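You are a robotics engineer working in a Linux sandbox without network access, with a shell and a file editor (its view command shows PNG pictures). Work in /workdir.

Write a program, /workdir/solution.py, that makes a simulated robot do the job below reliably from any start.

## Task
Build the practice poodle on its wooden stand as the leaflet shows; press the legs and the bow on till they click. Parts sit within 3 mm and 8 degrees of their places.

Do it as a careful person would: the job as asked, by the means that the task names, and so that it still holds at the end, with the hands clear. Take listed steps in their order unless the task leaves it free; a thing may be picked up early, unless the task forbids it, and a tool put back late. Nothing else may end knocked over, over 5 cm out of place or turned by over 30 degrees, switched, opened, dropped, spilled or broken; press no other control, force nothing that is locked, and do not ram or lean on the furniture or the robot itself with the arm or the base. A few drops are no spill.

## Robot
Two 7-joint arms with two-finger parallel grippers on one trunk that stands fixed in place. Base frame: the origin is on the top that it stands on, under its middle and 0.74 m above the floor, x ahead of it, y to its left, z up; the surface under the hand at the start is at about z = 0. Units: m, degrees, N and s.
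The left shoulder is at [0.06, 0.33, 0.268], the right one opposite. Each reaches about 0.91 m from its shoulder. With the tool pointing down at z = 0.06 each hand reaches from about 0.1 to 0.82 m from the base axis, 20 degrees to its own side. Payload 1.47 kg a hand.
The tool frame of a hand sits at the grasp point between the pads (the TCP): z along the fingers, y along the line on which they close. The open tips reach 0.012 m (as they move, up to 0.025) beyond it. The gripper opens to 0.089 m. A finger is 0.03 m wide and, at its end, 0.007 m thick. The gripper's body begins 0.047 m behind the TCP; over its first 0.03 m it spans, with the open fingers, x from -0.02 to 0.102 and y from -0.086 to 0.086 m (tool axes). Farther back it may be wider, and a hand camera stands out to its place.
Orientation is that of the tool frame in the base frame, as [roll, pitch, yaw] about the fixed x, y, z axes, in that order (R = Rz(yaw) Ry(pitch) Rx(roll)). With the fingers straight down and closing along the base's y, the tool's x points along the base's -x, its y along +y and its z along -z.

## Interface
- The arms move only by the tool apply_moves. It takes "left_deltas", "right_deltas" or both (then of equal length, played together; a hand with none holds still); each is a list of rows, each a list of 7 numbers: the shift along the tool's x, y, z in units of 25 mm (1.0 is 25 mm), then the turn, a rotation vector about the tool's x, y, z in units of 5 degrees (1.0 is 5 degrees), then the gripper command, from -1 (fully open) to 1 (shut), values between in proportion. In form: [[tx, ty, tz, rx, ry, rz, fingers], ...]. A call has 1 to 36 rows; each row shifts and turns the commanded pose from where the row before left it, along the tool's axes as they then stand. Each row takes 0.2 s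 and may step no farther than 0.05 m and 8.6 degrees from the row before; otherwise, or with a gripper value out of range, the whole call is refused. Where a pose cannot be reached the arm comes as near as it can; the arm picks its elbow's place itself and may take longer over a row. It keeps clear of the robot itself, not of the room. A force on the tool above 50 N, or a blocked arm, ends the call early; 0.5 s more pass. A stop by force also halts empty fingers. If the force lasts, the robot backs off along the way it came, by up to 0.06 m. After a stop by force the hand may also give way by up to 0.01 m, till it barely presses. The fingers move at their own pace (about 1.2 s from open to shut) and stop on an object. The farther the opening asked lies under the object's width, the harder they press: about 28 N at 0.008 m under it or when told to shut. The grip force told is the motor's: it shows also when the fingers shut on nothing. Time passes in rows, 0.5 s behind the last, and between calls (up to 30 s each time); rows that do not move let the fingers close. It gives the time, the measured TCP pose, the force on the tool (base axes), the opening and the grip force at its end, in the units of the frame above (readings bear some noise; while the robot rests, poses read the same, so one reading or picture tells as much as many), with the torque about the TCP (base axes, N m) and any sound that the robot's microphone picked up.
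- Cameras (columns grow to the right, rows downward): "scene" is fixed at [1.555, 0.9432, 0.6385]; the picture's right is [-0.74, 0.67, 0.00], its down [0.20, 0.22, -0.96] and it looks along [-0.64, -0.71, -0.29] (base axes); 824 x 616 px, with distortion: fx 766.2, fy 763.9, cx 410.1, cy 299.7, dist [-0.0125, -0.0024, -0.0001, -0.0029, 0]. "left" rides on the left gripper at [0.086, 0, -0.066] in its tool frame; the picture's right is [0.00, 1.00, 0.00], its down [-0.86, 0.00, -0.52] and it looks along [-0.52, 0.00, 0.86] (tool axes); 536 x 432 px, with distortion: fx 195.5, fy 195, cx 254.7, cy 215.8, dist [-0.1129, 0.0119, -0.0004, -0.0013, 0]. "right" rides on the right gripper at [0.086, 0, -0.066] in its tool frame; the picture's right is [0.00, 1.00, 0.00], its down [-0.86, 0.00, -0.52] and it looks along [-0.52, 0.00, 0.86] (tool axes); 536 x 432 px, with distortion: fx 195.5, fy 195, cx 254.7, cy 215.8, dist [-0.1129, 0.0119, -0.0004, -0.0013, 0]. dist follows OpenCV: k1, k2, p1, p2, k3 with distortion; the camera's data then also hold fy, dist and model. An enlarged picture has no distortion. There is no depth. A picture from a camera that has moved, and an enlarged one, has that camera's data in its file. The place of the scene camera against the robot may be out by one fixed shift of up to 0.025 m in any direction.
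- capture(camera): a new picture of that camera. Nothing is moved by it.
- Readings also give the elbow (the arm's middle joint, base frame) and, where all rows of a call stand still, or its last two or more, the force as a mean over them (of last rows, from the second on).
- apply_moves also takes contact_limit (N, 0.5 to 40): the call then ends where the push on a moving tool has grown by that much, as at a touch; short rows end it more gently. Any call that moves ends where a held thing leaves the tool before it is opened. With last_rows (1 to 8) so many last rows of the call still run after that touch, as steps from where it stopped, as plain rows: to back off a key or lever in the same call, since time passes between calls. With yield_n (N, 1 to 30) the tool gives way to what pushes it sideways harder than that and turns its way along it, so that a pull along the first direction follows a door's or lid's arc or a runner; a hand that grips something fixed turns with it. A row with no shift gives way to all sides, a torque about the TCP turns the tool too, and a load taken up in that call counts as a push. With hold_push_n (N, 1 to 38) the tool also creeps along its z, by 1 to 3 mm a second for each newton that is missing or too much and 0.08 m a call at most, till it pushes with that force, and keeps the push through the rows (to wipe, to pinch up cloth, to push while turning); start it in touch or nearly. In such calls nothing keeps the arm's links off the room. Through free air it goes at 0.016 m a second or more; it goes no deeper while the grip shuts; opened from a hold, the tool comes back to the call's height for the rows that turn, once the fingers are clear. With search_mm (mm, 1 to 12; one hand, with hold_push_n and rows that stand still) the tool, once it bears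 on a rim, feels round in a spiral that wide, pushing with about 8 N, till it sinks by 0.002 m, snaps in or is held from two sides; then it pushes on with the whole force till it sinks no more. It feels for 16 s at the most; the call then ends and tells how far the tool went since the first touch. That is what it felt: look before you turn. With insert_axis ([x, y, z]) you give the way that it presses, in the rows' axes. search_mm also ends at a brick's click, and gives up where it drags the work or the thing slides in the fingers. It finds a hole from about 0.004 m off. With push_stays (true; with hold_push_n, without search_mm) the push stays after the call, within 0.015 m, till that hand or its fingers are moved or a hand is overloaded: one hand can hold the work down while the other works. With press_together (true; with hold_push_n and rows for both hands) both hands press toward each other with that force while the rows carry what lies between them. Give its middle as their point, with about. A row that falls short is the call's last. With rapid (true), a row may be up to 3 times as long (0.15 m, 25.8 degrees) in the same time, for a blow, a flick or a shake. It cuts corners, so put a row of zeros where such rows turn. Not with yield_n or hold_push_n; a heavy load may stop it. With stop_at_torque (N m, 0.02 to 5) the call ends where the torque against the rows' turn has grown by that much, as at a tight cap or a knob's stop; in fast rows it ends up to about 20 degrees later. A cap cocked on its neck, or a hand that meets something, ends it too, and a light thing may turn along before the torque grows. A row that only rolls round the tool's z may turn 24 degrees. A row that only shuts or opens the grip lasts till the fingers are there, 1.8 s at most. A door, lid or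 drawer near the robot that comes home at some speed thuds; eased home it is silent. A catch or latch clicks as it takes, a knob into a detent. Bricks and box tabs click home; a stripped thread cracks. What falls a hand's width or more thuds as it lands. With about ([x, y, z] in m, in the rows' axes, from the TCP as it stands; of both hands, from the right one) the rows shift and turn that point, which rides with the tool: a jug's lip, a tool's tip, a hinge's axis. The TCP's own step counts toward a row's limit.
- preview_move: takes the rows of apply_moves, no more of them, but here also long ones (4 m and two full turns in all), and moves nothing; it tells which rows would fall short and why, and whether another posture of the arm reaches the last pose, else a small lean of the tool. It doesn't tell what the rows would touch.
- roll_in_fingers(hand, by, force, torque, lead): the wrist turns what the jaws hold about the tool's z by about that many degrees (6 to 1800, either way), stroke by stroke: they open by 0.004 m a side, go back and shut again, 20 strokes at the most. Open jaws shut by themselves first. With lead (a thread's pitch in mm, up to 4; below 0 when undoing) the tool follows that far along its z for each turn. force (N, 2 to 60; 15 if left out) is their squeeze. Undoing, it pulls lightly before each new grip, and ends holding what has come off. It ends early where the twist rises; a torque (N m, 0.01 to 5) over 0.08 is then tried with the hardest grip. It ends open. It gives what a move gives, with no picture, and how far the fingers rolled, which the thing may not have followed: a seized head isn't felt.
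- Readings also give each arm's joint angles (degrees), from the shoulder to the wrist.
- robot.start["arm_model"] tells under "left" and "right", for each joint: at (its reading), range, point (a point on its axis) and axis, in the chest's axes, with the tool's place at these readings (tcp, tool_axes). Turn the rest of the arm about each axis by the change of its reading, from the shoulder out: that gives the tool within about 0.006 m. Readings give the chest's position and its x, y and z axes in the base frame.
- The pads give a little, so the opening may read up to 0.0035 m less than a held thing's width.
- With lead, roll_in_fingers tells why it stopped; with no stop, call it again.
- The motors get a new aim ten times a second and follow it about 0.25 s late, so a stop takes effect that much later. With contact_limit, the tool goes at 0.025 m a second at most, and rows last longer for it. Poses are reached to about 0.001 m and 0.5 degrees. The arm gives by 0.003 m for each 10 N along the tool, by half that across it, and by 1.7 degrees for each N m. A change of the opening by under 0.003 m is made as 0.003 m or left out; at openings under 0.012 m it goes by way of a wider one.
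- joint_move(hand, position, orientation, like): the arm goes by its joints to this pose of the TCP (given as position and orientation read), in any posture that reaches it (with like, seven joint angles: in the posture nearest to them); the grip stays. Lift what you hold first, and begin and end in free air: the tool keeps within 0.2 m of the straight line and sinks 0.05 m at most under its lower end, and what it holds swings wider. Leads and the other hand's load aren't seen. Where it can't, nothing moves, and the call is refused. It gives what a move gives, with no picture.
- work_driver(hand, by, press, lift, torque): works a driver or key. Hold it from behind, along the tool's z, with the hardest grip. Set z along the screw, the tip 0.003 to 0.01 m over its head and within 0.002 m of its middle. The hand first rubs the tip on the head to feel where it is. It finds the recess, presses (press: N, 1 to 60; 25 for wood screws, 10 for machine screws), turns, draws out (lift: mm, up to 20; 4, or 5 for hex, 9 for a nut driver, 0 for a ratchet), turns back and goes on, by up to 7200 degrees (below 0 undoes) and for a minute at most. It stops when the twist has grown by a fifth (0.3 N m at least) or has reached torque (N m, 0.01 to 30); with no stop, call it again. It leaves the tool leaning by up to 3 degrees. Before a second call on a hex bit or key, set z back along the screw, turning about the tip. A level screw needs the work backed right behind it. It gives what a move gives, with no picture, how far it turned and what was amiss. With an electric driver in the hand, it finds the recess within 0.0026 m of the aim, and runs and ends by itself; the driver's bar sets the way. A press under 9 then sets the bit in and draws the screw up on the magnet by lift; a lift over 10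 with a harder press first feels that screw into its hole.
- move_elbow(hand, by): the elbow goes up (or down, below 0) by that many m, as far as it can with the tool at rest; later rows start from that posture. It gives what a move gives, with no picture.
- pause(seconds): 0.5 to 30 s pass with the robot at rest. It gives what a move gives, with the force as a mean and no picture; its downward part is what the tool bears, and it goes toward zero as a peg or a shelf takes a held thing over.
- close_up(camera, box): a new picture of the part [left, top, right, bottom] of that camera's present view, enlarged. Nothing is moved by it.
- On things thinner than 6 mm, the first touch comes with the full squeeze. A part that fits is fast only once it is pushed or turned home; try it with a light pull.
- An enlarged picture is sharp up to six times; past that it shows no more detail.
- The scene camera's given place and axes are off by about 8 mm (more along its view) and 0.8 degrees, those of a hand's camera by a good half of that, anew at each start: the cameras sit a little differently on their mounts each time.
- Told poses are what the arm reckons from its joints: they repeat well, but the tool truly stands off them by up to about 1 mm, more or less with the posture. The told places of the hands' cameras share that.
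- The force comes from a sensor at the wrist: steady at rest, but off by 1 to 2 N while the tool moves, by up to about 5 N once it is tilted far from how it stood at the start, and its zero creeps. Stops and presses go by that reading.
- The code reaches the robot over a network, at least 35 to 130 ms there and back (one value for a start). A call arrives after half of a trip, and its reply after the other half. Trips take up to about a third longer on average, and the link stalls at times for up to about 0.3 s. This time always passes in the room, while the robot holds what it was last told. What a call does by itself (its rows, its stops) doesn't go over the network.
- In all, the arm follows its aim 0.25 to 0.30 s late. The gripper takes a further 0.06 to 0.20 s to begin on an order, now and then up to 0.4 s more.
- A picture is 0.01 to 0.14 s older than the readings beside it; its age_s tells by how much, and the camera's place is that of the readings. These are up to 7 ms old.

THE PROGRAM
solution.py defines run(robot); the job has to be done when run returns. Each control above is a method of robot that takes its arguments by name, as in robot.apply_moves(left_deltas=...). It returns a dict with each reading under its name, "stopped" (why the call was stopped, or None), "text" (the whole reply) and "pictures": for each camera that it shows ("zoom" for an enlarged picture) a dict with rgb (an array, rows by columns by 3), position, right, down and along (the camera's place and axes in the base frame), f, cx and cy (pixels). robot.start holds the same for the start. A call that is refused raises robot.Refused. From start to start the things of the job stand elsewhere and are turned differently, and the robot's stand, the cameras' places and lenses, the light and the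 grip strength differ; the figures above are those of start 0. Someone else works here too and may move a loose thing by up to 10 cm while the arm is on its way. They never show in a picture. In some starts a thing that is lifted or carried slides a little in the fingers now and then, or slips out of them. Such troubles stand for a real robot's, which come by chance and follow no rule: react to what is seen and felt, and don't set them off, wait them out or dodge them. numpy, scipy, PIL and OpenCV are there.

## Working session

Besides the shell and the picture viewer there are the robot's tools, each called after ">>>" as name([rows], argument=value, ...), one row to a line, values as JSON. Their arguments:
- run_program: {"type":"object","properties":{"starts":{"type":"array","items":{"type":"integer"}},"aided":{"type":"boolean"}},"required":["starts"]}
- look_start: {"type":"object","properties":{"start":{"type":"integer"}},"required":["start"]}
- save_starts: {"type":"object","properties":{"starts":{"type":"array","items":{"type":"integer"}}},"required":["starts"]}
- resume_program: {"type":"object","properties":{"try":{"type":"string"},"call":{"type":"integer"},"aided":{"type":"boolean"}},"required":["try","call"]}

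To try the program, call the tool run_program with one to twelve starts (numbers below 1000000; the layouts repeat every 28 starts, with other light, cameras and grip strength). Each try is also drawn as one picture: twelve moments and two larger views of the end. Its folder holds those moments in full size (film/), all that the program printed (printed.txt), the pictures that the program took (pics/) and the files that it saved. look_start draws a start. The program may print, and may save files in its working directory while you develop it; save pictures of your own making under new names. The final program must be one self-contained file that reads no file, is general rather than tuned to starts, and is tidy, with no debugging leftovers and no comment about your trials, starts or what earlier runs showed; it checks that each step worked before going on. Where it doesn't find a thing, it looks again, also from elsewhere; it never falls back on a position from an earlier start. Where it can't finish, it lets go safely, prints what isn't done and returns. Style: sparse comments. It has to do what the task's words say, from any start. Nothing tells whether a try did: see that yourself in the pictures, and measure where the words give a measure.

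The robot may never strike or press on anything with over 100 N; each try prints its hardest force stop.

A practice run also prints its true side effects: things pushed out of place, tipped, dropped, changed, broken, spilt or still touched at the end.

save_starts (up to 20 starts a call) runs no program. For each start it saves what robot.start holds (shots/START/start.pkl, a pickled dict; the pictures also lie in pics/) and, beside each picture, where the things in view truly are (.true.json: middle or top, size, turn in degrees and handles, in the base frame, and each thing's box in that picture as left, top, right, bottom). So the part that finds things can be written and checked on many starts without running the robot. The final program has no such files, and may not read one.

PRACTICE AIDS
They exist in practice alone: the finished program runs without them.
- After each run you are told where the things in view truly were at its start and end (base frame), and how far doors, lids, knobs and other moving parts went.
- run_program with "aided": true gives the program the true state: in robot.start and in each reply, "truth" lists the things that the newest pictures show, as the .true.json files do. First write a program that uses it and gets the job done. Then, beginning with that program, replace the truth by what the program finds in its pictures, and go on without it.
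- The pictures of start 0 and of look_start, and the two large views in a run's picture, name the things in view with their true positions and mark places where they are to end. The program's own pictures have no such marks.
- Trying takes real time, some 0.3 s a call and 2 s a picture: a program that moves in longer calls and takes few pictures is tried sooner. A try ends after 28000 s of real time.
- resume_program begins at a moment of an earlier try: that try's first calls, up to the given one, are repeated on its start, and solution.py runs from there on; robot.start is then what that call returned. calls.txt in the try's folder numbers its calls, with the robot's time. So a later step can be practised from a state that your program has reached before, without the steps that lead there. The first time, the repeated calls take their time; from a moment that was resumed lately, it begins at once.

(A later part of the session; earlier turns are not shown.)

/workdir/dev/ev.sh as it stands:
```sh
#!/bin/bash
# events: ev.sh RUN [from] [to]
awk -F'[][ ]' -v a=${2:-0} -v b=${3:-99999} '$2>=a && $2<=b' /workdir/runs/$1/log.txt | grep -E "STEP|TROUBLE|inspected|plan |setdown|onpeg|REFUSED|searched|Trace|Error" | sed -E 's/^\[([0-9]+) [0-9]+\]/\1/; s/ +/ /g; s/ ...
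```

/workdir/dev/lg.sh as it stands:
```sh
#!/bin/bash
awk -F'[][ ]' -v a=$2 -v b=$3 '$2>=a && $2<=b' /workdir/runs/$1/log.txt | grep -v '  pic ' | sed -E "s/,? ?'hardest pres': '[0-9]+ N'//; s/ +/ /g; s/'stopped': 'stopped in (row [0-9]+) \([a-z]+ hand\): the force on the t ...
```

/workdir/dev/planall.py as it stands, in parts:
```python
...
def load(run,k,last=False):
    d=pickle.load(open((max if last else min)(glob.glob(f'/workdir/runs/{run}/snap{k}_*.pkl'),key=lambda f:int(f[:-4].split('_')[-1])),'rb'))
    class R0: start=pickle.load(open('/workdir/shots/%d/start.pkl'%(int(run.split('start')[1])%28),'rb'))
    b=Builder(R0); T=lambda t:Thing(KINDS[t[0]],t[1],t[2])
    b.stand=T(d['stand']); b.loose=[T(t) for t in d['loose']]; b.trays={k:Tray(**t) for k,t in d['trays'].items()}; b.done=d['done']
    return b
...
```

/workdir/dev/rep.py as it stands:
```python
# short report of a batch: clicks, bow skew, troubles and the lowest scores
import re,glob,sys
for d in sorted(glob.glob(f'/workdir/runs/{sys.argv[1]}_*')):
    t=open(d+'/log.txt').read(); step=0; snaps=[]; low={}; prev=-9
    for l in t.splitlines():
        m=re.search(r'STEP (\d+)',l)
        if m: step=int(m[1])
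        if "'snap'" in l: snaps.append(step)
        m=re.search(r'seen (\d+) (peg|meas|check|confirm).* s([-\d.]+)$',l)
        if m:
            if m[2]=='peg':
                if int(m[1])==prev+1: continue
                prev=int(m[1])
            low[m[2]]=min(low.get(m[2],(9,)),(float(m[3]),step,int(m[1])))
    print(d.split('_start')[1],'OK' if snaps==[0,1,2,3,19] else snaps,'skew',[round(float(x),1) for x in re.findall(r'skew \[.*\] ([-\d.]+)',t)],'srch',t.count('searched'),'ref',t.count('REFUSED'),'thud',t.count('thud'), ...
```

```bash
cd /workdir && dev/ev.sh 042_start5074; dev/lg.sh 042_start5074 416 430 170; grep -B2 REFUSED runs/042_start5074/log.txt | sed -E 's/ +/ /g; s/([0-9]\.[0-9]{3})[0-9]+/\1/g' | cut -c1-300
```

```text
416 STEP 14 collar; 418 plan left 0 10 [15 0. 28] clear [4.1, 4.0] tilt 0.0
437 STEP 15 head; 440 plan left 0 2.0 [10 -0. 67] clear [24, 24] tilt 0.0
459 STEP 16 ear; 461 plan right 0 1.5 [6. -0. 33] clear [11, 6.6] tilt 0.0
481 STEP 17 ear; 485 plan right 0 1.5 [-6. -0. 33] clear [24, 6.6] tilt 0.0
505 STEP 18 topknot; 508 plan right 0 1.5 [-6. 0. 27] clear [9.2, 13] tilt 0.0; 511 REFUSED joint_move it found no way there; nothing moved {'hand': 'right', 'position': ; 515 REFUSED joint_move it found no way there; nothing moved {'hand': 'right', 'position': ; 515 T joint_move was refused: it found no way there; nothing moved
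516 STEP 18 topknot; 521 plan right 0 1.5 [-6. 0. 27] clear [9.2, 13] tilt 0.0; 524 REFUSED joint_move it found no way there; nothing moved {'hand': 'right', 'position': ; 528 REFUSED joint_move it found no way there; nothing moved {'hand': 'right', 'position': ; 528 T joint_move was refused: it found no way there; nothing moved
529 STEP 18 topknot; 534 plan left 0 9.0 [11 0. 28] clear [8.4, 8.6] tilt 0.0
553 STEP 19 bow; 555 plan right 1 5.0 [6. 10 22] clear [8.2, 24] tilt 0.0; 570 setdown [555 -256 10] [0.1 0.1 -0.1]; 581 I [554 -245 10] tilt 0.0 sunk 0.0 0.76 
581 STEP 19 bow; 584 plan right 0 2.25 [-16 0. 18] clear [19, 8.1] tilt 90; 595 REFUSED joint_move it found no way there; nothing moved {'hand': 'right', 'position': 
[416 0] STEP 14 collar
[417 663] l joint 0 [286.8 232.6 419.3] [-179.8, -10.0, -23.2] F [0.5, -0.6, -0.4] w 64.5 0.1 [23, -49, 0, 126, 0, 92, 0] 
[418 663] plan left 0 10.0 [15. 0. 28.4] clear [4.1, 4.0] tilt 0.0
[419 668] l apply 1  [287.1 232.4 419.2] [-179.8, -9.9, -23.2] F [0.5, -0.6, -0.8] w 42.5 0.1 [23, -49, 0, 126, 0, 92, 0] 
[420 689] l joint 0 [184.9 353.3 167.6] [179.9, 35.8, -14.9] F [0.1, -0.3, -0.4] w 42.5 0.1 [2, -34, 0, 158, -6, 91, -9] 
[421 689] seen 1 meas | collar [171.8 356. 0. ] 0.0 s0.82
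[421 689] seen 1 mark | collar [171.3 356. 0. ] 0.0 s0.74
[422 692] l apply 8  [184.1 352.1 47.3] [179.8, 35.9, -14.9] F [0.4, -0.2, -0.6] w 42.5 0.1 [2, -13, 0, 167, -8, 61, -6] 
[423 692] seen 2 confirm [-0.5 -0. 0.4] 0.60 | collar [170.7 356.2 0. ] 0.0 s0.60
[424 693] l apply 4 {cl5} [176.1 354.9 31.6] [179.8, 35.9, -14.9] F [0.0, -0.2, -0.7] w 42.5 0.1 [1, -10, 0, 169, -9, 57, -6] 
[425 693] seen 3 confirm [-1.7 0.5 1.3] 0.44 | collar [169.1 356.1 0. ] 0.0 s0.44
[426 694] l apply 1  [176.1 354.8 31.7] [179.8, 35.9, -14.9] F [0.1, -0.3, -0.4] w 32.8 24.3 [1, -10, 0, 169, -9, 57, -6] 
[426 694] hold [-0.4 -0. 0.2] 32.8
[427 697] l apply 5  [184.1 352.5 47. ] [179.8, 35.9, -14.9] F [0.2, -0.1, -0.8] w 32.8 24.1 [2, -13, 0, 167, -8, 61, -6] 
[428 701] l apply 14  [182.5 352.5 301. ] [179.8, 35.9, -14.9] F [0.1, -0.2, -0.5] w 32.8 24.6 [2, -40, 0, 140, -6, 115, -12] 
[429 704] l joint 0 [383.1 59.8 300.9] [-180.0, 35.8, -6.0] F [0.5, -0.3, -0.5] w 32.8 24.1 [29, 16, 1, 85, 14, 110, 26] 
[430 704] seen 4 peg [0.8 1. ] | stand [411.6 19.9 0. ] 128.8 s0.66
[509 848] l joint 0 [479.1 329.4 419.9] [-180.0, -9.8, -0.2] F [0.4, -0.3, -0.2] w 14.7 0.0 [0, -17, 0, 105, 0, 81, 0] 
[510 850] r apply 1 {} [ 480.1 -330. 420.7] [-180.0, -10.2, 0.1] F [0.7, 0.6, -0.6] w 54.5 0.1 [-20, -18, 16, 106, 6, 81, -5] 
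[511 850] REFUSED joint_move it found no way there; nothing moved {'hand': 'right', 'position': [0.022, 0.157, 0.275], 'orientation': [180.0, -0.0, -30.000], 'like': [78.737, 2.239, 15.919, 106.552, -0.647, 71.304, 124.886]}
--
[513 866] r joint 0 [375.9 4.5 352.9] [-175.3, -2.0, -15.3] F [0.4, 0.4, -0.2] w 54.5 0.1 [28, -8, 16, 106, 3, 76, 59] 
[514 867] r joint 0 [219.8 117.7 315.4] [-177.4, 0.2, -22.6] F [0.4, 0.6, -0.1] w 54.5 0.1 [49, -3, 20, 106, 1, 73, 92] 
[515 867] REFUSED joint_move it found no way there; nothing moved {'hand': 'right', 'position': [0.022, 0.157, 0.275], 'orientation': [180.0, -0.0, -30.000], 'like': [78.737, 2.239, 15.919, 106.552, -0.647, 71.304, 124.886]}
--
[522 893] l joint 0 [481.3 330.8 420.1] [179.8, -9.7, -0.1] F [0.2, -0.5, -0.8] w 14.7 0.0 [0, -17, 0, 105, 0, 81, 0] 
[523 894] r apply 1 {} [ 480.2 -330.6 419.2] [-179.9, -10.1, 0.0] F [0.7, 0.5, -0.3] w 54.5 0.0 [-21, -18, 16, 106, 6, 81, -5] 
[524 894] REFUSED joint_move it found no way there; nothing moved {'hand': 'right', 'position': [0.022, 0.157, 0.275], 'orientation': [180.0, -0.0, -30.000], 'like': [78.737, 2.239, 15.919, 106.552, -0.647, 71.304, 124.886]}
--
[526 910] r joint 0 [375.5 4.5 352.1] [-175.4, -2.4, -15.4] F [0.5, 0.5, -0.2] w 54.5 0.0 [27, -8, 17, 106, 2, 76, 59] 
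[527 911] r joint 0 [219. 118.3 315.1] [-177.6, 0.2, -22.6] F [0.8, 0.5, -0.2] w 54.5 0.1 [49, -3, 20, 106, 1, 74, 92] 
[528 911] REFUSED joint_move it found no way there; nothing moved {'hand': 'right', 'position': [0.022, 0.157, 0.275], 'orientation': [180.0, -0.0, -30.000], 'like': [78.737, 2.239, 15.919, 106.552, -0.647, 71.304, 124.886]}
--
[593 1062] hold [ 0. -0.4 1.4] 42.5
[594 1066] r apply 18 {} [ 551.7 -239.1 400.5] [-179.8, 0.0, 103.6] F [0.5, 0.4, -0.2] w 42.5 17.2 [6, 6, 5, 80, 0, 93, -92] 
[595 1066] REFUSED joint_move it found no way there; nothing moved {'hand': 'right', 'position': [0.369, 0.070, 0.4], 'orientation': [115.027, -89.765, 13.540], 'like': [79.457, 35.055, -0.001, 74.962, -73.363, 127.946, 115.593]}
```

```bash
cd /workdir && python dev/build.py && df -h /workdir | tail -1
```

```text
1667 lines
/dev/vda        252G   18G   64G  22% /
```

>>> run_program(starts=[5018,5005,5033,5046,5013,5023,5028,5001,5002,5003,5034,5007])

```text
start 5018: the program ran to its end; ended at 1014 s after 582 calls; force stops 0; side effects: none; picture: runs/043_start5018/film.png
truly, at the start (base frame, m): poodle stand middle [0.411, 0.02, 0.019], turned 128.0 degrees; ankle pompom middle [0.728, -0.222, 0.018], turned 132.0 degrees; ankle pompom middle [0.691, -0.181, 0.018], turned 132.0 degrees; ankle pompom middle [0.655, -0.14, 0.018], turned 132.0 degrees; ankle pompom middle [0.618, -0.099, 0.018], turned 132.0 degrees; poodle body middle [0.581, -0.267, 0.064], turned 132.0 degrees; hip rosette middle [0.681, -0.264, 0.014], turned 132.0 degrees; hip rosette middle [0.641, -0.22, 0.014], turned 132.0 degrees; poodle tail middle [0.57, -0.143, 0.032], turned 132.0 degrees; tail pompom middle [0.605, -0.179, 0.02], turned 132.0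 degrees; neck ruff middle [0.372, 0.241, 0.016], turned 131.0 degrees; poodle collar middle [0.172, 0.356, 0.006], turned -9.0 degrees; poodle head middle [0.218, 0.128, 0.041], turned 131.0 degrees; poodle ear middle [0.296, 0.161, 0.025], turned 131.0 degrees; poodle ear middle [0.296, 0.244, 0.025], turned 41.0 degrees; topknot middle [0.158, 0.217, 0.015], turned 72.0 degrees
truly, at the end (base frame, m): poodle stand middle [0.411, 0.019, 0.019], turned 128.0 degrees; ankle pompom middle [0.456, -0.006, 0.048], turned 156.0 degrees; ankle pompom middle [0.397, 0.069, 0.048], turned -160.0 degrees; ankle pompom middle [0.365, 0.044, 0.048], turned 171.0 degrees; ankle pompom middle [0.425, -0.031, 0.048], turned 142.0 degrees; poodle body middle [0.411, 0.02, 0.163], turned 129.0 degrees; hip rosette middle [0.446, 0.0, 0.176], turned 170.0 degrees; hip rosette middle [0.423, -0.019, 0.176], turned 156.0 degrees; poodle tail middle [0.455, -0.035, 0.192], turned 156.0 degrees; tail pompom middle [0.455, -0.035, 0.222], turned 155.0 degrees; neck ruff middle [0.379, 0.06, 0.184], turned 130.0 degrees; poodle collar middle [0.379, 0.06, 0.201], turned -1.0 degrees; poodle head middle [0.368, 0.073, 0.245], turned 128.0 degrees; poodle ear middle [0.352, 0.039, 0.233], turned 108.0 degrees; poodle ear middle [0.405, 0.081, 0.233], turned 4.0 degrees; topknot middle [0.378, 0.06, 0.259], turned 111.0 degrees
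ankle pompom: the ankle pompom has moved
topknot: joint_move was refused: it found no way there; nothing moved
topknot: joint_move was refused: it found no way there; nothing moved
real 1482 cpu 203 calls [582, 1014.1] pics 184

start 5005: the program ran to its end; ended at 824 s after 532 calls; force stops 0; side effects: none; picture: runs/043_start5005/film.png
truly, at the start (base frame, m): poodle stand middle [0.481, -0.055, 0.019], turned 144.0 degrees; ankle pompom middle [0.738, -0.291, 0.018], turned 132.0 degrees; ankle pompom middle [0.701, -0.25, 0.018], turned 132.0 degrees; ankle pompom middle [0.665, -0.209, 0.018], turned 132.0 degrees; ankle pompom middle [0.628, -0.168, 0.018], turned 132.0 degrees; poodle body middle [0.59, -0.336, 0.064], turned 132.0 degrees; hip rosette middle [0.691, -0.333, 0.014], turned 132.0 degrees; hip rosette middle [0.651, -0.288, 0.014], turned 132.0 degrees; poodle tail middle [0.58, -0.211, 0.032], turned 132.0 degrees; tail pompom middle [0.614, -0.247, 0.02], turned 132.0 degrees; neck ruff middle [0.386, 0.172, 0.016], turned 132.0 degrees; poodle collar middle [0.31, 0.248, 0.01], turned -113.0 degrees; poodle head middle [0.233, 0.058, 0.041], turned 132.0 degrees; poodle ear middle [0.31, 0.092, 0.025], turned 132.0 degrees; poodle ear middle [0.24, 0.311, 0.021], turned 123.0 degrees; topknot middle [0.183, 0.191, 0.015], turned 132.0 degrees
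truly, at the end (base frame, m): poodle stand middle [0.48, -0.055, 0.019], turned 144.0 degrees; ankle pompom middle [0.531, -0.068, 0.048], turned 170.0 degrees; ankle pompom middle [0.454, -0.011, 0.048], turned -176.0 degrees; ankle pompom middle [0.507, -0.1, 0.048], turned 170.0 degrees; ankle pompom middle [0.43, -0.043, 0.048], turned -179.0 degrees; poodle body middle [0.481, -0.055, 0.163], turned 144.0 degrees; hip rosette middle [0.521, -0.065, 0.176], turned -175.0 degrees; hip rosette middle [0.502, -0.09, 0.176], turned 169.0 degrees; poodle tail middle [0.538, -0.097, 0.192], turned 126.0 degrees; tail pompom middle [0.538, -0.097, 0.222], turned 140.0 degrees; neck ruff middle [0.439, -0.024, 0.184], turned 126.0 degrees; poodle collar middle [0.439, -0.025, 0.201], turned -133.0 degrees; poodle head middle [0.426, -0.015, 0.245], turned 144.0 degrees; poodle ear middle [0.419, -0.052, 0.233], turned 49.0 degrees; poodle ear middle [0.459, 0.003, 0.233], turned 102.0 degrees; topknot middle [0.438, -0.025, 0.259], turned -161.0 degrees
topknot: joint_move was refused: it found no way there; nothing moved
topknot: joint_move was refused: it found no way there; nothing moved
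real 1159 cpu 117 calls [532, 823.8] pics 168

start 5033: the program ran to its end; ended at 861 s after 556 calls; force stops 0; side effects: none; picture: runs/043_start5033/film.png
truly, at the start (base frame, m): poodle stand middle [0.481, -0.055, 0.019], turned 144.0 degrees; ankle pompom middle [0.738, -0.291, 0.018], turned 132.0 degrees; ankle pompom middle [0.701, -0.25, 0.018], turned 132.0 degrees; ankle pompom middle [0.665, -0.209, 0.018], turned 132.0 degrees; ankle pompom middle [0.628, -0.168, 0.018], turned 132.0 degrees; poodle body middle [0.59, -0.336, 0.064], turned 132.0 degrees; hip rosette middle [0.691, -0.333, 0.014], turned 132.0 degrees; hip rosette middle [0.651, -0.288, 0.014], turned 132.0 degrees; poodle tail middle [0.58, -0.211, 0.032], turned 132.0 degrees; tail pompom middle [0.614, -0.247, 0.02], turned 132.0 degrees; neck ruff middle [0.386, 0.172, 0.016], turned 132.0 degrees; poodle collar middle [0.31, 0.248, 0.01], turned -113.0 degrees; poodle head middle [0.233, 0.058, 0.041], turned 132.0 degrees; poodle ear middle [0.31, 0.092, 0.025], turned 132.0 degrees; poodle ear middle [0.24, 0.311, 0.021], turned 123.0 degrees; topknot middle [0.183, 0.191, 0.015], turned 132.0 degrees
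truly, at the end (base frame, m): poodle stand middle [0.481, -0.055, 0.019], turned 144.0 degrees; ankle pompom middle [0.531, -0.068, 0.048], turned 170.0 degrees; ankle pompom middle [0.454, -0.011, 0.048], turned -175.0 degrees; ankle pompom middle [0.507, -0.1, 0.048], turned 170.0 degrees; ankle pompom middle [0.429, -0.043, 0.048], turned -175.0 degrees; poodle body middle [0.481, -0.056, 0.163], turned 144.0 degrees; hip rosette middle [0.521, -0.065, 0.176], turned -175.0 degrees; hip rosette middle [0.503, -0.09, 0.176], turned 115.0 degrees; poodle tail middle [0.539, -0.097, 0.192], turned 126.0 degrees; tail pompom middle [0.539, -0.097, 0.222], turned 141.0 degrees; neck ruff middle [0.439, -0.025, 0.184], turned 126.0 degrees; poodle collar middle [0.439, -0.024, 0.201], turned -134.0 degrees; poodle head middle [0.426, -0.016, 0.245], turned 144.0 degrees; poodle ear middle [0.419, -0.053, 0.233], turned 49.0 degrees; poodle ear middle [0.459, 0.002, 0.233], turned 103.0 degrees; topknot middle [0.439, -0.026, 0.259], turned -163.0 degrees
hip rosette: the hip rosette has moved
topknot: joint_move was refused: it found no way there; nothing moved
topknot: joint_move was refused: it found no way there; nothing moved
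real 1226 cpu 127 calls [556, 861.0] pics 176

start 5046: the program ran to its end; ended at 982 s after 570 calls; force stops 0; side effects: none; picture: runs/043_start5046/film.png
truly, at the start (base frame, m): poodle stand middle [0.411, 0.019, 0.019], turned 128.0 degrees; ankle pompom middle [0.728, -0.223, 0.018], turned 132.0 degrees; ankle pompom middle [0.691, -0.182, 0.018], turned 132.0 degrees; ankle pompom middle [0.655, -0.141, 0.018], turned 132.0 degrees; ankle pompom middle [0.618, -0.1, 0.018], turned 132.0 degrees; poodle body middle [0.58, -0.268, 0.064], turned 132.0 degrees; hip rosette middle [0.681, -0.265, 0.014], turned 132.0 degrees; hip rosette middle [0.641, -0.22, 0.014], turned 132.0 degrees; poodle tail middle [0.57, -0.143, 0.032], turned 132.0 degrees; tail pompom middle [0.604, -0.179, 0.02], turned 132.0 degrees; neck ruff middle [0.372, 0.241, 0.016], turned 131.0 degrees; poodle collar middle [0.172, 0.356, 0.006], turned -9.0 degrees; poodle head middle [0.218, 0.128, 0.041], turned 131.0 degrees; poodle ear middle [0.296, 0.161, 0.025], turned 131.0 degrees; poodle ear middle [0.296, 0.244, 0.025], turned 41.0 degrees; topknot middle [0.158, 0.217, 0.015], turned 72.0 degrees
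truly, at the end (base frame, m): poodle stand middle [0.411, 0.019, 0.019], turned 128.0 degrees; ankle pompom middle [0.456, -0.006, 0.048], turned 156.0 degrees; ankle pompom middle [0.397, 0.069, 0.048], turned -161.0 degrees; ankle pompom middle [0.425, -0.031, 0.048], turned -175.0 degrees; ankle pompom middle [0.366, 0.044, 0.048], turned -160.0 degrees; poodle body middle [0.411, 0.019, 0.163], turned 128.0 degrees; hip rosette middle [0.447, -0.001, 0.176], turned 170.0 degrees; hip rosette middle [0.423, -0.02, 0.176], turned 154.0 degrees; poodle tail middle [0.455, -0.037, 0.192], turned 156.0 degrees; tail pompom middle [0.456, -0.037, 0.222], turned 155.0 degrees; neck ruff middle [0.379, 0.06, 0.184], turned 124.0 degrees; poodle collar middle [0.379, 0.059, 0.201], turned 2.0 degrees; poodle head middle [0.37, 0.073, 0.245], turned 125.0 degrees; poodle ear middle [0.351, 0.04, 0.233], turned 108.0 degrees; poodle ear middle [0.408, 0.079, 0.233], turned 4.0 degrees; topknot middle [0.379, 0.06, 0.259], turned 111.0 degrees
topknot: joint_move was refused: it found no way there; nothing moved
topknot: joint_move was refused: it found no way there; nothing moved
real 1400 cpu 197 calls [570, 982.5] pics 176

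start 5013: the program ran to its end; ended at 740 s after 504 calls; force stops 0; side effects: none; picture: runs/043_start5013/film.png
truly, at the start (base frame, m): poodle stand middle [0.556, 0.023, 0.019], turned 84.0 degrees; ankle pompom middle [0.597, -0.364, 0.018], turned 87.0 degrees; ankle pompom middle [0.6, -0.31, 0.018], turned 87.0 degrees; ankle pompom middle [0.603, -0.255, 0.018], turned 87.0 degrees; ankle pompom middle [0.606, -0.2, 0.018], turned 87.0 degrees; poodle body middle [0.461, -0.292, 0.064], turned 87.0 degrees; hip rosette middle [0.534, -0.361, 0.014], turned 87.0 degrees; hip rosette middle [0.537, -0.301, 0.014], turned 87.0 degrees; poodle tail middle [0.541, -0.196, 0.032], turned 87.0 degrees; tail pompom middle [0.54, -0.246, 0.02], turned 87.0 degrees; neck ruff middle [0.642, 0.23, 0.016], turned 88.0 degrees; poodle collar middle [0.519, 0.35, 0.01], turned 50.0 degrees; poodle head middle [0.453, 0.252, 0.041], turned 88.0 degrees; poodle ear middle [0.532, 0.224, 0.025], turned 88.0 degrees; poodle ear middle [0.648, 0.388, 0.025], turned 57.0 degrees; topknot middle [0.584, 0.342, 0.015], turned -115.0 degrees
truly, at the end (base frame, m): poodle stand middle [0.555, 0.023, 0.019], turned 84.0 degrees; ankle pompom middle [0.57, -0.027, 0.048], turned 96.0 degrees; ankle pompom middle [0.58, 0.068, 0.048], turned 51.0 degrees; ankle pompom middle [0.53, -0.022, 0.048], turned 81.0 degrees; ankle pompom middle [0.54, 0.072, 0.048], turned 81.0 degrees; poodle body middle [0.556, 0.023, 0.163], turned 84.0 degrees; hip rosette middle [0.567, -0.016, 0.176], turned 80.0 degrees; hip rosette middle [0.537, -0.013, 0.176], turned 37.0 degrees; poodle tail middle [0.549, -0.047, 0.192], turned 110.0 degrees; tail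 pompom middle [0.549, -0.047, 0.222], turned 96.0 degrees; neck ruff middle [0.561, 0.075, 0.184], turned 67.0 degrees; poodle collar middle [0.561, 0.074, 0.201], turned 30.0 degrees; poodle head middle [0.563, 0.091, 0.245], turned 84.0 degrees; poodle ear middle [0.527, 0.078, 0.233], turned 97.0 degrees; poodle ear middle [0.595, 0.071, 0.233], turned 113.0 degrees; topknot middle [0.561, 0.074, 0.259], turned -137.0 degrees
real 1032 cpu 29 calls [504, 740.0] pics 164

start 5023: the program ran to its end; ended at 722 s after 500 calls; force stops 0; side effects: none; picture: runs/043_start5023/film.png
truly, at the start (base frame, m): poodle stand middle [0.465, 0.025, 0.019], turned 88.0 degrees; ankle pompom middle [0.48, -0.345, 0.018], turned 86.0 degrees; ankle pompom middle [0.484, -0.29, 0.018], turned 86.0 degrees; ankle pompom middle [0.488, -0.235, 0.018], turned 86.0 degrees; ankle pompom middle [0.492, -0.18, 0.018], turned 86.0 degrees; poodle body middle [0.345, -0.27, 0.064], turned 86.0 degrees; hip rosette middle [0.417, -0.34, 0.014], turned 86.0 degrees; hip rosette middle [0.422, -0.28, 0.014], turned 86.0 degrees; poodle tail middle [0.428, -0.175, 0.032], turned 86.0 degrees; tail pompom middle [0.426, -0.226, 0.02], turned 86.0 degrees; neck ruff middle [0.597, 0.238, 0.016], turned 91.0 degrees; poodle collar middle [0.421, 0.4, 0.01], turned -27.0 degrees; poodle head middle [0.407, 0.252, 0.041], turned 91.0 degrees; poodle ear middle [0.488, 0.226, 0.025], turned 91.0 degrees; poodle ear middle [0.403, 0.344, 0.025], turned 151.0 degrees; topknot middle [0.499, 0.395, 0.015], turned -119.0 degrees
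truly, at the end (base frame, m): poodle stand middle [0.465, 0.025, 0.019], turned 88.0 degrees; ankle pompom middle [0.483, -0.023, 0.048], turned 98.0 degrees; ankle pompom middle [0.487, 0.072, 0.048], turned 54.0 degrees; ankle pompom middle [0.442, -0.022, 0.048], turned 83.0 degrees; ankle pompom middle [0.447, 0.074, 0.048], turned 83.0 degrees; poodle body middle [0.466, 0.026, 0.163], turned 88.0 degrees; hip rosette middle [0.479, -0.013, 0.176], turned 83.0 degrees; hip rosette middle [0.449, -0.011, 0.176], turned 39.0 degrees; poodle tail middle [0.462, -0.045, 0.192], turned 99.0 degrees; tail pompom middle [0.463, -0.044, 0.222], turned 99.0 degrees; neck ruff middle [0.467, 0.078, 0.184], turned 73.0 degrees; poodle collar middle [0.468, 0.078, 0.201], turned -150.0 degrees; poodle head middle [0.468, 0.094, 0.245], turned 87.0 degrees; poodle ear middle [0.433, 0.08, 0.233], turned 103.0 degrees; poodle ear middle [0.502, 0.076, 0.233], turned 148.0 degrees; topknot middle [0.468, 0.078, 0.259], turned 118.0 degrees
real 982 cpu 34 calls [500, 722.2] pics 164

start 5028: the program ran to its end; ended at 691 s after 499 calls; force stops 0; side effects: none; picture: runs/043_start5028/film.png
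truly, at the start (base frame, m): poodle stand middle [0.502, 0.087, 0.019], turned 101.0 degrees; ankle pompom middle [0.541, -0.3, 0.018], turned 93.0 degrees; ankle pompom middle [0.539, -0.245, 0.018], turned 93.0 degrees; ankle pompom middle [0.536, -0.19, 0.018], turned 93.0 degrees; ankle pompom middle [0.534, -0.135, 0.018], turned 93.0 degrees; poodle body middle [0.399, -0.242, 0.064], turned 93.0 degrees; hip rosette middle [0.478, -0.303, 0.014], turned 93.0 degrees; hip rosette middle [0.476, -0.243, 0.014], turned 93.0 degrees; poodle tail middle [0.469, -0.138, 0.032], turned 93.0 degrees; tail pompom middle [0.473, -0.188, 0.02], turned 93.0 degrees; neck ruff middle [0.576, 0.294, 0.016], turned 91.0 degrees; poodle collar middle [0.575, 0.423, 0.01], turned 127.0 degrees; poodle head middle [0.386, 0.306, 0.041], turned 91.0 degrees; poodle ear middle [0.466, 0.281, 0.025], turned 91.0 degrees; poodle ear middle [0.452, 0.413, 0.025], turned 62.0 degrees; topknot middle [0.385, 0.382, 0.015], turned 170.0 degrees
truly, at the end (base frame, m): poodle stand middle [0.502, 0.087, 0.019], turned 101.0 degrees; ankle pompom middle [0.531, 0.044, 0.048], turned 119.0 degrees; ankle pompom middle [0.513, 0.139, 0.048], turned 59.0 degrees; ankle pompom middle [0.492, 0.036, 0.048], turned 75.0 degrees; ankle pompom middle [0.473, 0.13, 0.048], turned 75.0 degrees; poodle body middle [0.503, 0.087, 0.163], turned 101.0 degrees; hip rosette middle [0.525, 0.054, 0.176], turned 104.0 degrees; hip rosette middle [0.495, 0.048, 0.176], turned 44.0 degrees; poodle tail middle [0.517, 0.018, 0.192], turned 117.0 degrees; tail pompom middle [0.517, 0.018, 0.222], turned 119.0 degrees; neck ruff middle [0.493, 0.138, 0.184], turned 73.0 degrees; poodle collar middle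 [0.493, 0.138, 0.201], turned 93.0 degrees; poodle head middle [0.49, 0.154, 0.245], turned 101.0 degrees; poodle ear middle [0.46, 0.132, 0.233], turned 102.0 degrees; poodle ear middle [0.526, 0.145, 0.233], turned 60.0 degrees; topknot middle [0.493, 0.138, 0.259], turned 136.0 degrees
real 959 cpu 31 calls [499, 690.6] pics 164

start 5001: the program ran to its end; ended at 847 s after 563 calls; force stops 0; side effects: none; picture: runs/043_start5001/film.png
truly, at the start (base frame, m): poodle stand middle [0.545, -0.003, 0.019], turned 81.0 degrees; ankle pompom middle [0.541, -0.376, 0.018], turned 81.0 degrees; ankle pompom middle [0.55, -0.322, 0.018], turned 81.0 degrees; ankle pompom middle [0.558, -0.267, 0.018], turned 81.0 degrees; ankle pompom middle [0.567, -0.213, 0.018], turned 81.0 degrees; poodle body middle [0.413, -0.29, 0.064], turned 81.0 degrees; hip rosette middle [0.479, -0.366, 0.014], turned 81.0 degrees; hip rosette middle [0.488, -0.307, 0.014], turned 81.0 degrees; poodle tail middle [0.503, -0.203, 0.032], turned 81.0 degrees; tail pompom middle [0.497, -0.253, 0.02], turned 81.0 degrees; neck ruff middle [0.636, 0.188, 0.016], turned 86.0 degrees; poodle collar middle [0.627, 0.282, 0.01], turned 92.0 degrees; poodle head middle [0.448, 0.219, 0.041], turned 86.0 degrees; poodle ear middle [0.526, 0.187, 0.025], turned 86.0 degrees; poodle ear middle [0.473, 0.373, 0.025], turned -95.0 degrees; topknot middle [0.484, 0.313, 0.015], turned -37.0 degrees
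truly, at the end (base frame, m): poodle stand middle [0.545, -0.003, 0.019], turned 82.0 degrees; ankle pompom middle [0.558, -0.055, 0.048], turned 87.0 degrees; ankle pompom middle [0.572, 0.04, 0.048], turned 41.0 degrees; ankle pompom middle [0.518, -0.049, 0.048], turned 71.0 degrees; ankle pompom middle [0.532, 0.046, 0.048], turned 71.0 degrees; poodle body middle [0.546, -0.003, 0.163], turned 81.0 degrees; hip rosette middle [0.555, -0.043, 0.176], turned 71.0 degrees; hip rosette middle [0.525, -0.038, 0.176], turned 27.0 degrees; poodle tail middle [0.535, -0.073, 0.192], turned 101.0 degrees; tail pompom middle [0.536, -0.073, 0.222], turned -45.0 degrees; neck ruff middle [0.553, 0.048, 0.184], turned 62.0 degrees; poodle collar middle [0.553, 0.048, 0.201], turned 53.0 degrees; poodle head middle [0.556, 0.064, 0.245], turned 82.0 degrees; poodle ear middle [0.52, 0.053, 0.233], turned 91.0 degrees; poodle ear middle [0.588, 0.043, 0.233], turned -15.0 degrees; topknot middle [0.554, 0.048, 0.259], turned -61.0 degrees
real 1193 cpu 89 calls [563, 846.8] pics 184

start 5002: the program ran to its end; ended at 770 s after 517 calls; force stops 0; side effects: none; picture: runs/043_start5002/film.png
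truly, at the start (base frame, m): poodle stand middle [0.492, -0.009, 0.019], turned 89.0 degrees; ankle pompom middle [0.521, -0.414, 0.018], turned 88.0 degrees; ankle pompom middle [0.523, -0.359, 0.018], turned 88.0 degrees; ankle pompom middle [0.524, -0.304, 0.018], turned 88.0 degrees; ankle pompom middle [0.526, -0.249, 0.018], turned 88.0 degrees; poodle body middle [0.383, -0.346, 0.064], turned 88.0 degrees; hip rosette middle [0.458, -0.413, 0.014], turned 88.0 degrees; hip rosette middle [0.46, -0.353, 0.014], turned 88.0 degrees; poodle tail middle [0.461, -0.248, 0.032], turned 88.0 degrees; tail pompom middle [0.462, -0.298, 0.02], turned 88.0 degrees; neck ruff middle [0.612, 0.176, 0.016], turned 87.0 degrees; poodle collar middle [0.607, 0.236, 0.01], turned -108.0 degrees; poodle head middle [0.423, 0.201, 0.041], turned 87.0 degrees; poodle ear middle [0.501, 0.171, 0.025], turned 87.0 degrees; poodle ear middle [0.476, 0.286, 0.025], turned -21.0 degrees; topknot middle [0.558, 0.402, 0.011], turned 118.0 degrees
truly, at the end (base frame, m): poodle stand middle [0.492, -0.009, 0.019], turned 89.0 degrees; ankle pompom middle [0.511, -0.057, 0.048], turned 118.0 degrees; ankle pompom middle [0.513, 0.038, 0.048], turned 162.0 degrees; ankle pompom middle [0.471, -0.057, 0.048], turned 72.0 degrees; ankle pompom middle [0.472, 0.039, 0.048], turned 87.0 degrees; poodle body middle [0.492, -0.009, 0.163], turned 89.0 degrees; hip rosette middle [0.507, -0.047, 0.176], turned 101.0 degrees; hip rosette middle [0.476, -0.046, 0.176], turned 118.0 degrees; poodle tail middle [0.491, -0.08, 0.192], turned 114.0 degrees; tail pompom middle [0.49, -0.08, 0.222], turned 117.0 degrees; neck ruff middle [0.493, 0.042, 0.184], turned 100.0 degrees; poodle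 collar middle [0.493, 0.042, 0.201], turned -125.0 degrees; poodle head middle [0.493, 0.059, 0.245], turned 89.0 degrees; poodle ear middle [0.458, 0.043, 0.233], turned 100.0 degrees; poodle ear middle [0.527, 0.042, 0.233], turned -22.0 degrees; topknot middle [0.492, 0.043, 0.259], turned 11.0 degrees
real 1065 cpu 47 calls [517, 770.3] pics 172

start 5003: the program ran to its end; ended at 751 s after 508 calls; force stops 0; side effects: none; picture: runs/043_start5003/film.png
truly, at the start (base frame, m): poodle stand middle [0.519, -0.005, 0.019], turned 88.0 degrees; ankle pompom middle [0.529, -0.371, 0.018], turned 84.0 degrees; ankle pompom middle [0.535, -0.316, 0.018], turned 84.0 degrees; ankle pompom middle [0.541, -0.261, 0.018], turned 84.0 degrees; ankle pompom middle [0.547, -0.207, 0.018], turned 84.0 degrees; poodle body middle [0.397, -0.291, 0.064], turned 84.0 degrees; hip rosette middle [0.467, -0.364, 0.014], turned 84.0 degrees; hip rosette middle [0.473, -0.304, 0.014], turned 84.0 degrees; poodle tail middle [0.482, -0.2, 0.032], turned 84.0 degrees; tail pompom middle [0.479, -0.25, 0.02], turned 84.0 degrees; neck ruff middle [0.622, 0.215, 0.016], turned 84.0 degrees; poodle collar middle [0.48, 0.39, 0.01], turned -175.0 degrees; poodle head middle [0.435, 0.25, 0.041], turned 84.0 degrees; poodle ear middle [0.512, 0.216, 0.025], turned 84.0 degrees; poodle ear middle [0.558, 0.252, 0.025], turned 130.0 degrees; topknot middle [0.642, 0.436, 0.011], turned -53.0 degrees
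truly, at the end (base frame, m): poodle stand middle [0.518, -0.005, 0.019], turned 88.0 degrees; ankle pompom middle [0.537, -0.054, 0.048], turned 96.0 degrees; ankle pompom middle [0.54, 0.042, 0.048], turned 50.0 degrees; ankle pompom middle [0.497, -0.053, 0.048], turned 63.0 degrees; ankle pompom middle [0.5, 0.043, 0.048], turned 80.0 degrees; poodle body middle [0.519, -0.005, 0.163], turned 88.0 degrees; hip rosette middle [0.533, -0.043, 0.176], turned 79.0 degrees; hip rosette middle [0.503, -0.042, 0.176], turned 67.0 degrees; poodle tail middle [0.517, -0.076, 0.192], turned 96.0 degrees; tail pompom middle [0.517, -0.076, 0.222], turned 94.0 degrees; neck ruff middle [0.521, 0.047, 0.184], turned 67.0 degrees; poodle collar middle [0.52, 0.047, 0.201], turned 63.0 degrees; poodle head middle [0.522, 0.064, 0.245], turned 88.0 degrees; poodle ear middle [0.487, 0.048, 0.233], turned 97.0 degrees; poodle ear middle [0.556, 0.046, 0.233], turned 143.0 degrees; topknot middle [0.521, 0.047, 0.259], turned -160.0 degrees
real 1031 cpu 34 calls [508, 750.6] pics 168

start 5034: the program ran to its end; ended at 5 s after 2 calls; force stops 0; side effects: none; picture: runs/043_start5034/film.png
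truly, at the start (base frame, m): poodle stand middle [0.496, 0.044, 0.019], turned 79.0 degrees; ankle pompom middle [0.488, -0.335, 0.018], turned 83.0 degrees; ankle pompom middle [0.494, -0.28, 0.018], turned 83.0 degrees; ankle pompom middle [0.501, -0.226, 0.018], turned 83.0 degrees; ankle pompom middle [0.507, -0.171, 0.018], turned 83.0 degrees; poodle body middle [0.356, -0.254, 0.064], turned 83.0 degrees; hip rosette middle [0.425, -0.328, 0.014], turned 83.0 degrees; hip rosette middle [0.432, -0.268, 0.014], turned 83.0 degrees; poodle tail middle [0.442, -0.164, 0.032], turned 83.0 degrees; tail pompom middle [0.439, -0.214, 0.02], turned 83.0 degrees; neck ruff middle [0.599, 0.236, 0.016], turned 83.0 degrees; poodle collar middle [0.639, 0.389, 0.01], turned -148.0 degrees; poodle head middle [0.412, 0.274, 0.041], turned 83.0 degrees; poodle ear middle [0.489, 0.239, 0.025], turned 83.0 degrees; poodle ear middle [0.612, 0.463, 0.021], turned -101.0 degrees; topknot middle [0.472, 0.402, 0.015], turned -127.0 degrees
truly, at the end (base frame, m): poodle stand middle [0.496, 0.044, 0.019], turned 79.0 degrees; ankle pompom middle [0.488, -0.335, 0.018], turned 83.0 degrees; ankle pompom middle [0.494, -0.28, 0.018], turned 83.0 degrees; ankle pompom middle [0.501, -0.226, 0.018], turned 83.0 degrees; ankle pompom middle [0.507, -0.171, 0.018], turned 83.0 degrees; poodle body middle [0.356, -0.254, 0.064], turned 83.0 degrees; hip rosette middle [0.425, -0.328, 0.014], turned 83.0 degrees; hip rosette middle [0.432, -0.268, 0.014], turned 83.0 degrees; poodle tail middle [0.442, -0.164, 0.032], turned 83.0 degrees; tail pompom middle [0.439, -0.214, 0.02], turned 83.0 degrees; neck ruff middle [0.599, 0.236, 0.016], turned 83.0 degrees; poodle collar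 middle [0.639, 0.389, 0.01], turned -148.0 degrees; poodle head middle [0.412, 0.274, 0.041], turned 83.0 degrees; poodle ear middle [0.489, 0.239, 0.025], turned 83.0 degrees; poodle ear middle [0.612, 0.463, 0.021], turned -101.0 degrees; topknot middle [0.472, 0.402, 0.015], turned -127.0 degrees
Stopped: stopped (right hand): the arm was blocked; the commanded pose is now the measured one.
Not done: leg, leg, leg, leg, ankle pompom, ankle pompom, ankle pompom, ankle pompom, body, hip rosette, hip rosette, tail, tail pompom, neck ruff, collar, head, ear, ear, topknot, bow
real 3 cpu 0 calls [2, 5.2] pics 0

start 5007: the program ran to its end; ended at 737 s after 509 calls; force stops 0; side effects: none; picture: runs/043_start5007/film.png
truly, at the start (base frame, m): poodle stand middle [0.517, 0.1, 0.019], turned 90.0 degrees; ankle pompom middle [0.549, -0.298, 0.018], turned 86.0 degrees; ankle pompom middle [0.554, -0.243, 0.018], turned 86.0 degrees; ankle pompom middle [0.558, -0.188, 0.018], turned 86.0 degrees; ankle pompom middle [0.562, -0.133, 0.018], turned 86.0 degrees; poodle body middle [0.415, -0.222, 0.064], turned 86.0 degrees; hip rosette middle [0.487, -0.293, 0.014], turned 86.0 degrees; hip rosette middle [0.491, -0.233, 0.014], turned 86.0 degrees; poodle tail middle [0.497, -0.128, 0.032], turned 86.0 degrees; tail pompom middle [0.495, -0.178, 0.02], turned 86.0 degrees; neck ruff middle [0.635, 0.287, 0.016], turned 86.0 degrees; poodle collar middle [0.637, 0.376, 0.01], turned 33.0 degrees; poodle head middle [0.446, 0.316, 0.041], turned 86.0 degrees; poodle ear middle [0.524, 0.284, 0.025], turned 86.0 degrees; poodle ear middle [0.524, 0.469, 0.025], turned 15.0 degrees; topknot middle [0.575, 0.419, 0.015], turned -3.0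 degrees
truly, at the end (base frame, m): poodle stand middle [0.517, 0.1, 0.019], turned 90.0 degrees; ankle pompom middle [0.537, 0.053, 0.048], turned 100.0 degrees; ankle pompom middle [0.537, 0.149, 0.048], turned 58.0 degrees; ankle pompom middle [0.496, 0.052, 0.048], turned 85.0 degrees; ankle pompom middle [0.497, 0.148, 0.048], turned 81.0 degrees; poodle body middle [0.517, 0.1, 0.163], turned 90.0 degrees; hip rosette middle [0.532, 0.062, 0.176], turned 86.0 degrees; hip rosette middle [0.502, 0.063, 0.176], turned 41.0 degrees; poodle tail middle [0.517, 0.03, 0.192], turned 100.0 degrees; tail pompom middle [0.517, 0.03, 0.222], turned 116.0 degrees; neck ruff middle [0.518, 0.152, 0.184], turned 52.0 degrees; poodle collar middle [0.517, 0.152, 0.201], turned 19.0 degrees; poodle head middle [0.518, 0.168, 0.245], turned 90.0 degrees; poodle ear middle [0.484, 0.152, 0.233], turned 81.0 degrees; poodle ear middle [0.552, 0.152, 0.233], turned 105.0 degrees; topknot middle [0.518, 0.152, 0.259], turned -32.0 degrees
real 1050 cpu 31 calls [509, 736.8] pics 165
```

```bash
cd /workdir && python dev/rep.py 043; cat runs/043_start5034/log.txt | cut -c1-330; python - <<'E'
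import pickle
for n in (22,5006,5034,5062):
    s=pickle.load(open(f'shots/{n}/start.pkl','rb')); print(n,*[s[f'{h}_{k}'] for h in ('right',) for k in ('position','orientation','joint angles','elbow')])
print(s['arm_model']['right']['range'])
E
for r in runs/*_start22 runs/*_start50; do echo $r; head -2 $r/log.txt | cut -c1-200; done
```

```text
5001 OK skew [0.8] srch 0 ref 2 thud 0 press 31 meas 0.72@8#79 conf 0.48@8#81 peg 0.62@19#180 chec 0.41@13#132
5002 OK skew [1.5] srch 0 ref 1 thud 0 press 25 meas 0.59@18#150 conf 0.47@8#81 peg 0.58@19#168 chec 0.35@13#120
5003 OK skew [1.4] srch 0 ref 0 thud 0 press 25 meas 0.60@18#154 conf 0.45@8#85 peg 0.61@19#164 chec 0.38@15#138
5005 OK skew [1.2] srch 0 ref 5 thud 0 press 31 meas 0.71@8#79 conf 0.37@18#156 peg 0.57@16#139 chec 0.38@11#106
5007 OK skew [-0.8, -0.7] srch 0 ref 0 thud 0 press 31 meas 0.60@19#157 conf 0.48@8#81 peg 0.66@10#97 chec 0.36@15#134
5013 OK skew [-0.5] srch 1 ref 0 thud 0 press 31 meas 0.72@8#79 conf 0.47@8#81 peg 0.67@17#146 chec 0.40@15#134
5018 OK skew [0.8] srch 2 ref 5 thud 0 press 31 meas 0.71@13#123 conf 0.06@4#48 peg 0.64@17#154 chec 0.37@5#69
5023 OK skew [1.1] srch 0 ref 0 thud 0 press 31 meas 0.70@8#79 conf 0.52@8#81 peg 0.63@19#160 chec 0.38@15#134
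5028 OK skew [0.1] srch 0 ref 0 thud 0 press 31 meas 0.67@18#150 conf 0.49@8#81 peg 0.67@19#160 chec 0.40@18#155
5033 OK skew [0.1] srch 0 ref 5 thud 0 press 25 meas 0.72@8#79 conf 0.06@9#88 peg 0.57@16#147 chec 0.37@11#114
5034 [] skew [] srch 0 ref 0 thud 0 press 0
5046 OK skew [1.4] srch 0 ref 5 thud 0 press 31 meas 0.54@13#115 conf 0.47@18#156 peg 0.60@19#172 chec 0.33@4#53
[1 4]     l joint 0  [480.2 330.3 419.3] [180.0, -9.9, 0.2] F [0.4, -0.2, -0.1] w 88.7 0.0 [0, -17, 0, 105, 0, 81, 0] 
[2 5]     r joint 0  [ 459.  -212.3  333.3] [176.9, 2.1, 154.8] F [0.1, 0.2, -0.4] w 88.7 0.0 [81, -28, -51, 115, -22, 79, -119] {'stopped': 'stopped (right hand): the arm was blocked; the commanded pos'}
22 [0.4265, -0.1788, 0.2841] [179.9, 0.0, -179.9] [66.1, -20.7, -37.9, 123.7, -13.0, 73.3, -146.2] [0.0629, -0.4019, 0.5569]
5006 [0.4454, -0.1258, 0.2809] [-180.0, 0.0, 180.0] [45.2, -8.4, -16.2, 117.0, -2.5, 71.1, -150.0] [0.0751, -0.3349, 0.5649]
5034 [0.4548, -0.1828, 0.2933] [-179.8, 0.0, -179.9] [96.7, -29.6, -62.3, 116.5, -26.5, 79.6, -137.1] [0.121, -0.4471, 0.5349]
5062 [0.4369, -0.1536, 0.2581] [179.8, 0.1, 179.8] [66.9, -14.7, -38.3, 123.9, -9.6, 67.9, -146.7] [0.0759, -0.374, 0.5621]
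[[-175.0, 175.0], [-116.0, 118.0], [-175.0, 175.0], [-3.0, 181.0], [-175.0, 175.0], [-95.0, 178.0], [-175.0, 175.0]]
runs/025_start22
[1 4]     l joint 0  [480.2 330.1 420.1] [-180.0, -10.1, 0.1] F [-0.4, 0.2, -0.1] w 88.7 0.1 [0, -17, 0, 106, 0, 81, 0] 
[2 7]     r joint 0  [ 480.2 -330.2  420.6] [180.0, -10.3, 0.1] F [-0.1, 0.1, -0.2] w 88.7 0.1 [-20, -18, 16, 106, 6, 81, -5] 
runs/026_start22
[1 4]     l joint 0  [480.2 330.1 420.1] [-180.0, -10.1, 0.1] F [-0.4, 0.2, -0.1] w 88.7 0.1 [0, -17, 0, 106, 0, 81, 0] 
[2 7]     r joint 0  [ 480.2 -330.4  420. ] [179.9, -10.0, -0.3] F [0.1, 0.1, -0.3] w 88.7 0.1 [-20, -18, 16, 105, 5, 81, -4] 
runs/027_start22
[1 4]     l joint 0  [480.  330.1 420. ] [-179.9, -9.8, 0.0] F [-0.1, -0.1, -0.3] w 88.7 0.1 [0, -17, 0, 105, 0, 81, 0] 
[2 7]     r joint 0  [ 479.9 -330.6  420.1] [180.0, -10.2, -0.1] F [0.0, 0.1, -0.1] w 88.7 0.0 [-20, -18, 15, 106, 5, 81, -4] 
runs/028_start22
[1 4]     l joint 0  [480.2 330.1 420.1] [-180.0, -10.1, 0.1] F [-0.4, 0.2, -0.1] w 88.7 0.1 [0, -17, 0, 106, 0, 81, 0] 
[2 7]     r joint 0  [ 480.2 -330.2  420.6] [180.0, -10.3, 0.1] F [-0.1, 0.1, -0.2] w 88.7 0.1 [-20, -18, 16, 106, 6, 81, -5] 
runs/030_start50
[1 4]     l joint 0  [480.2 329.6 419.8] [-180.0, -9.9, 0.0] F [-0.1, 0.1, -0.2] w 88.8 0.0 [2, -17, -1, 105, 0, 81, 0] 
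[2 7]     r joint 0  [ 479.9 -330.   419.8] [-180.0, -9.9, 0.0] F [-0.1, -0.1, 0.4] w 88.8 0.1 [-20, -18, 16, 105, 5, 81, -4] 
```

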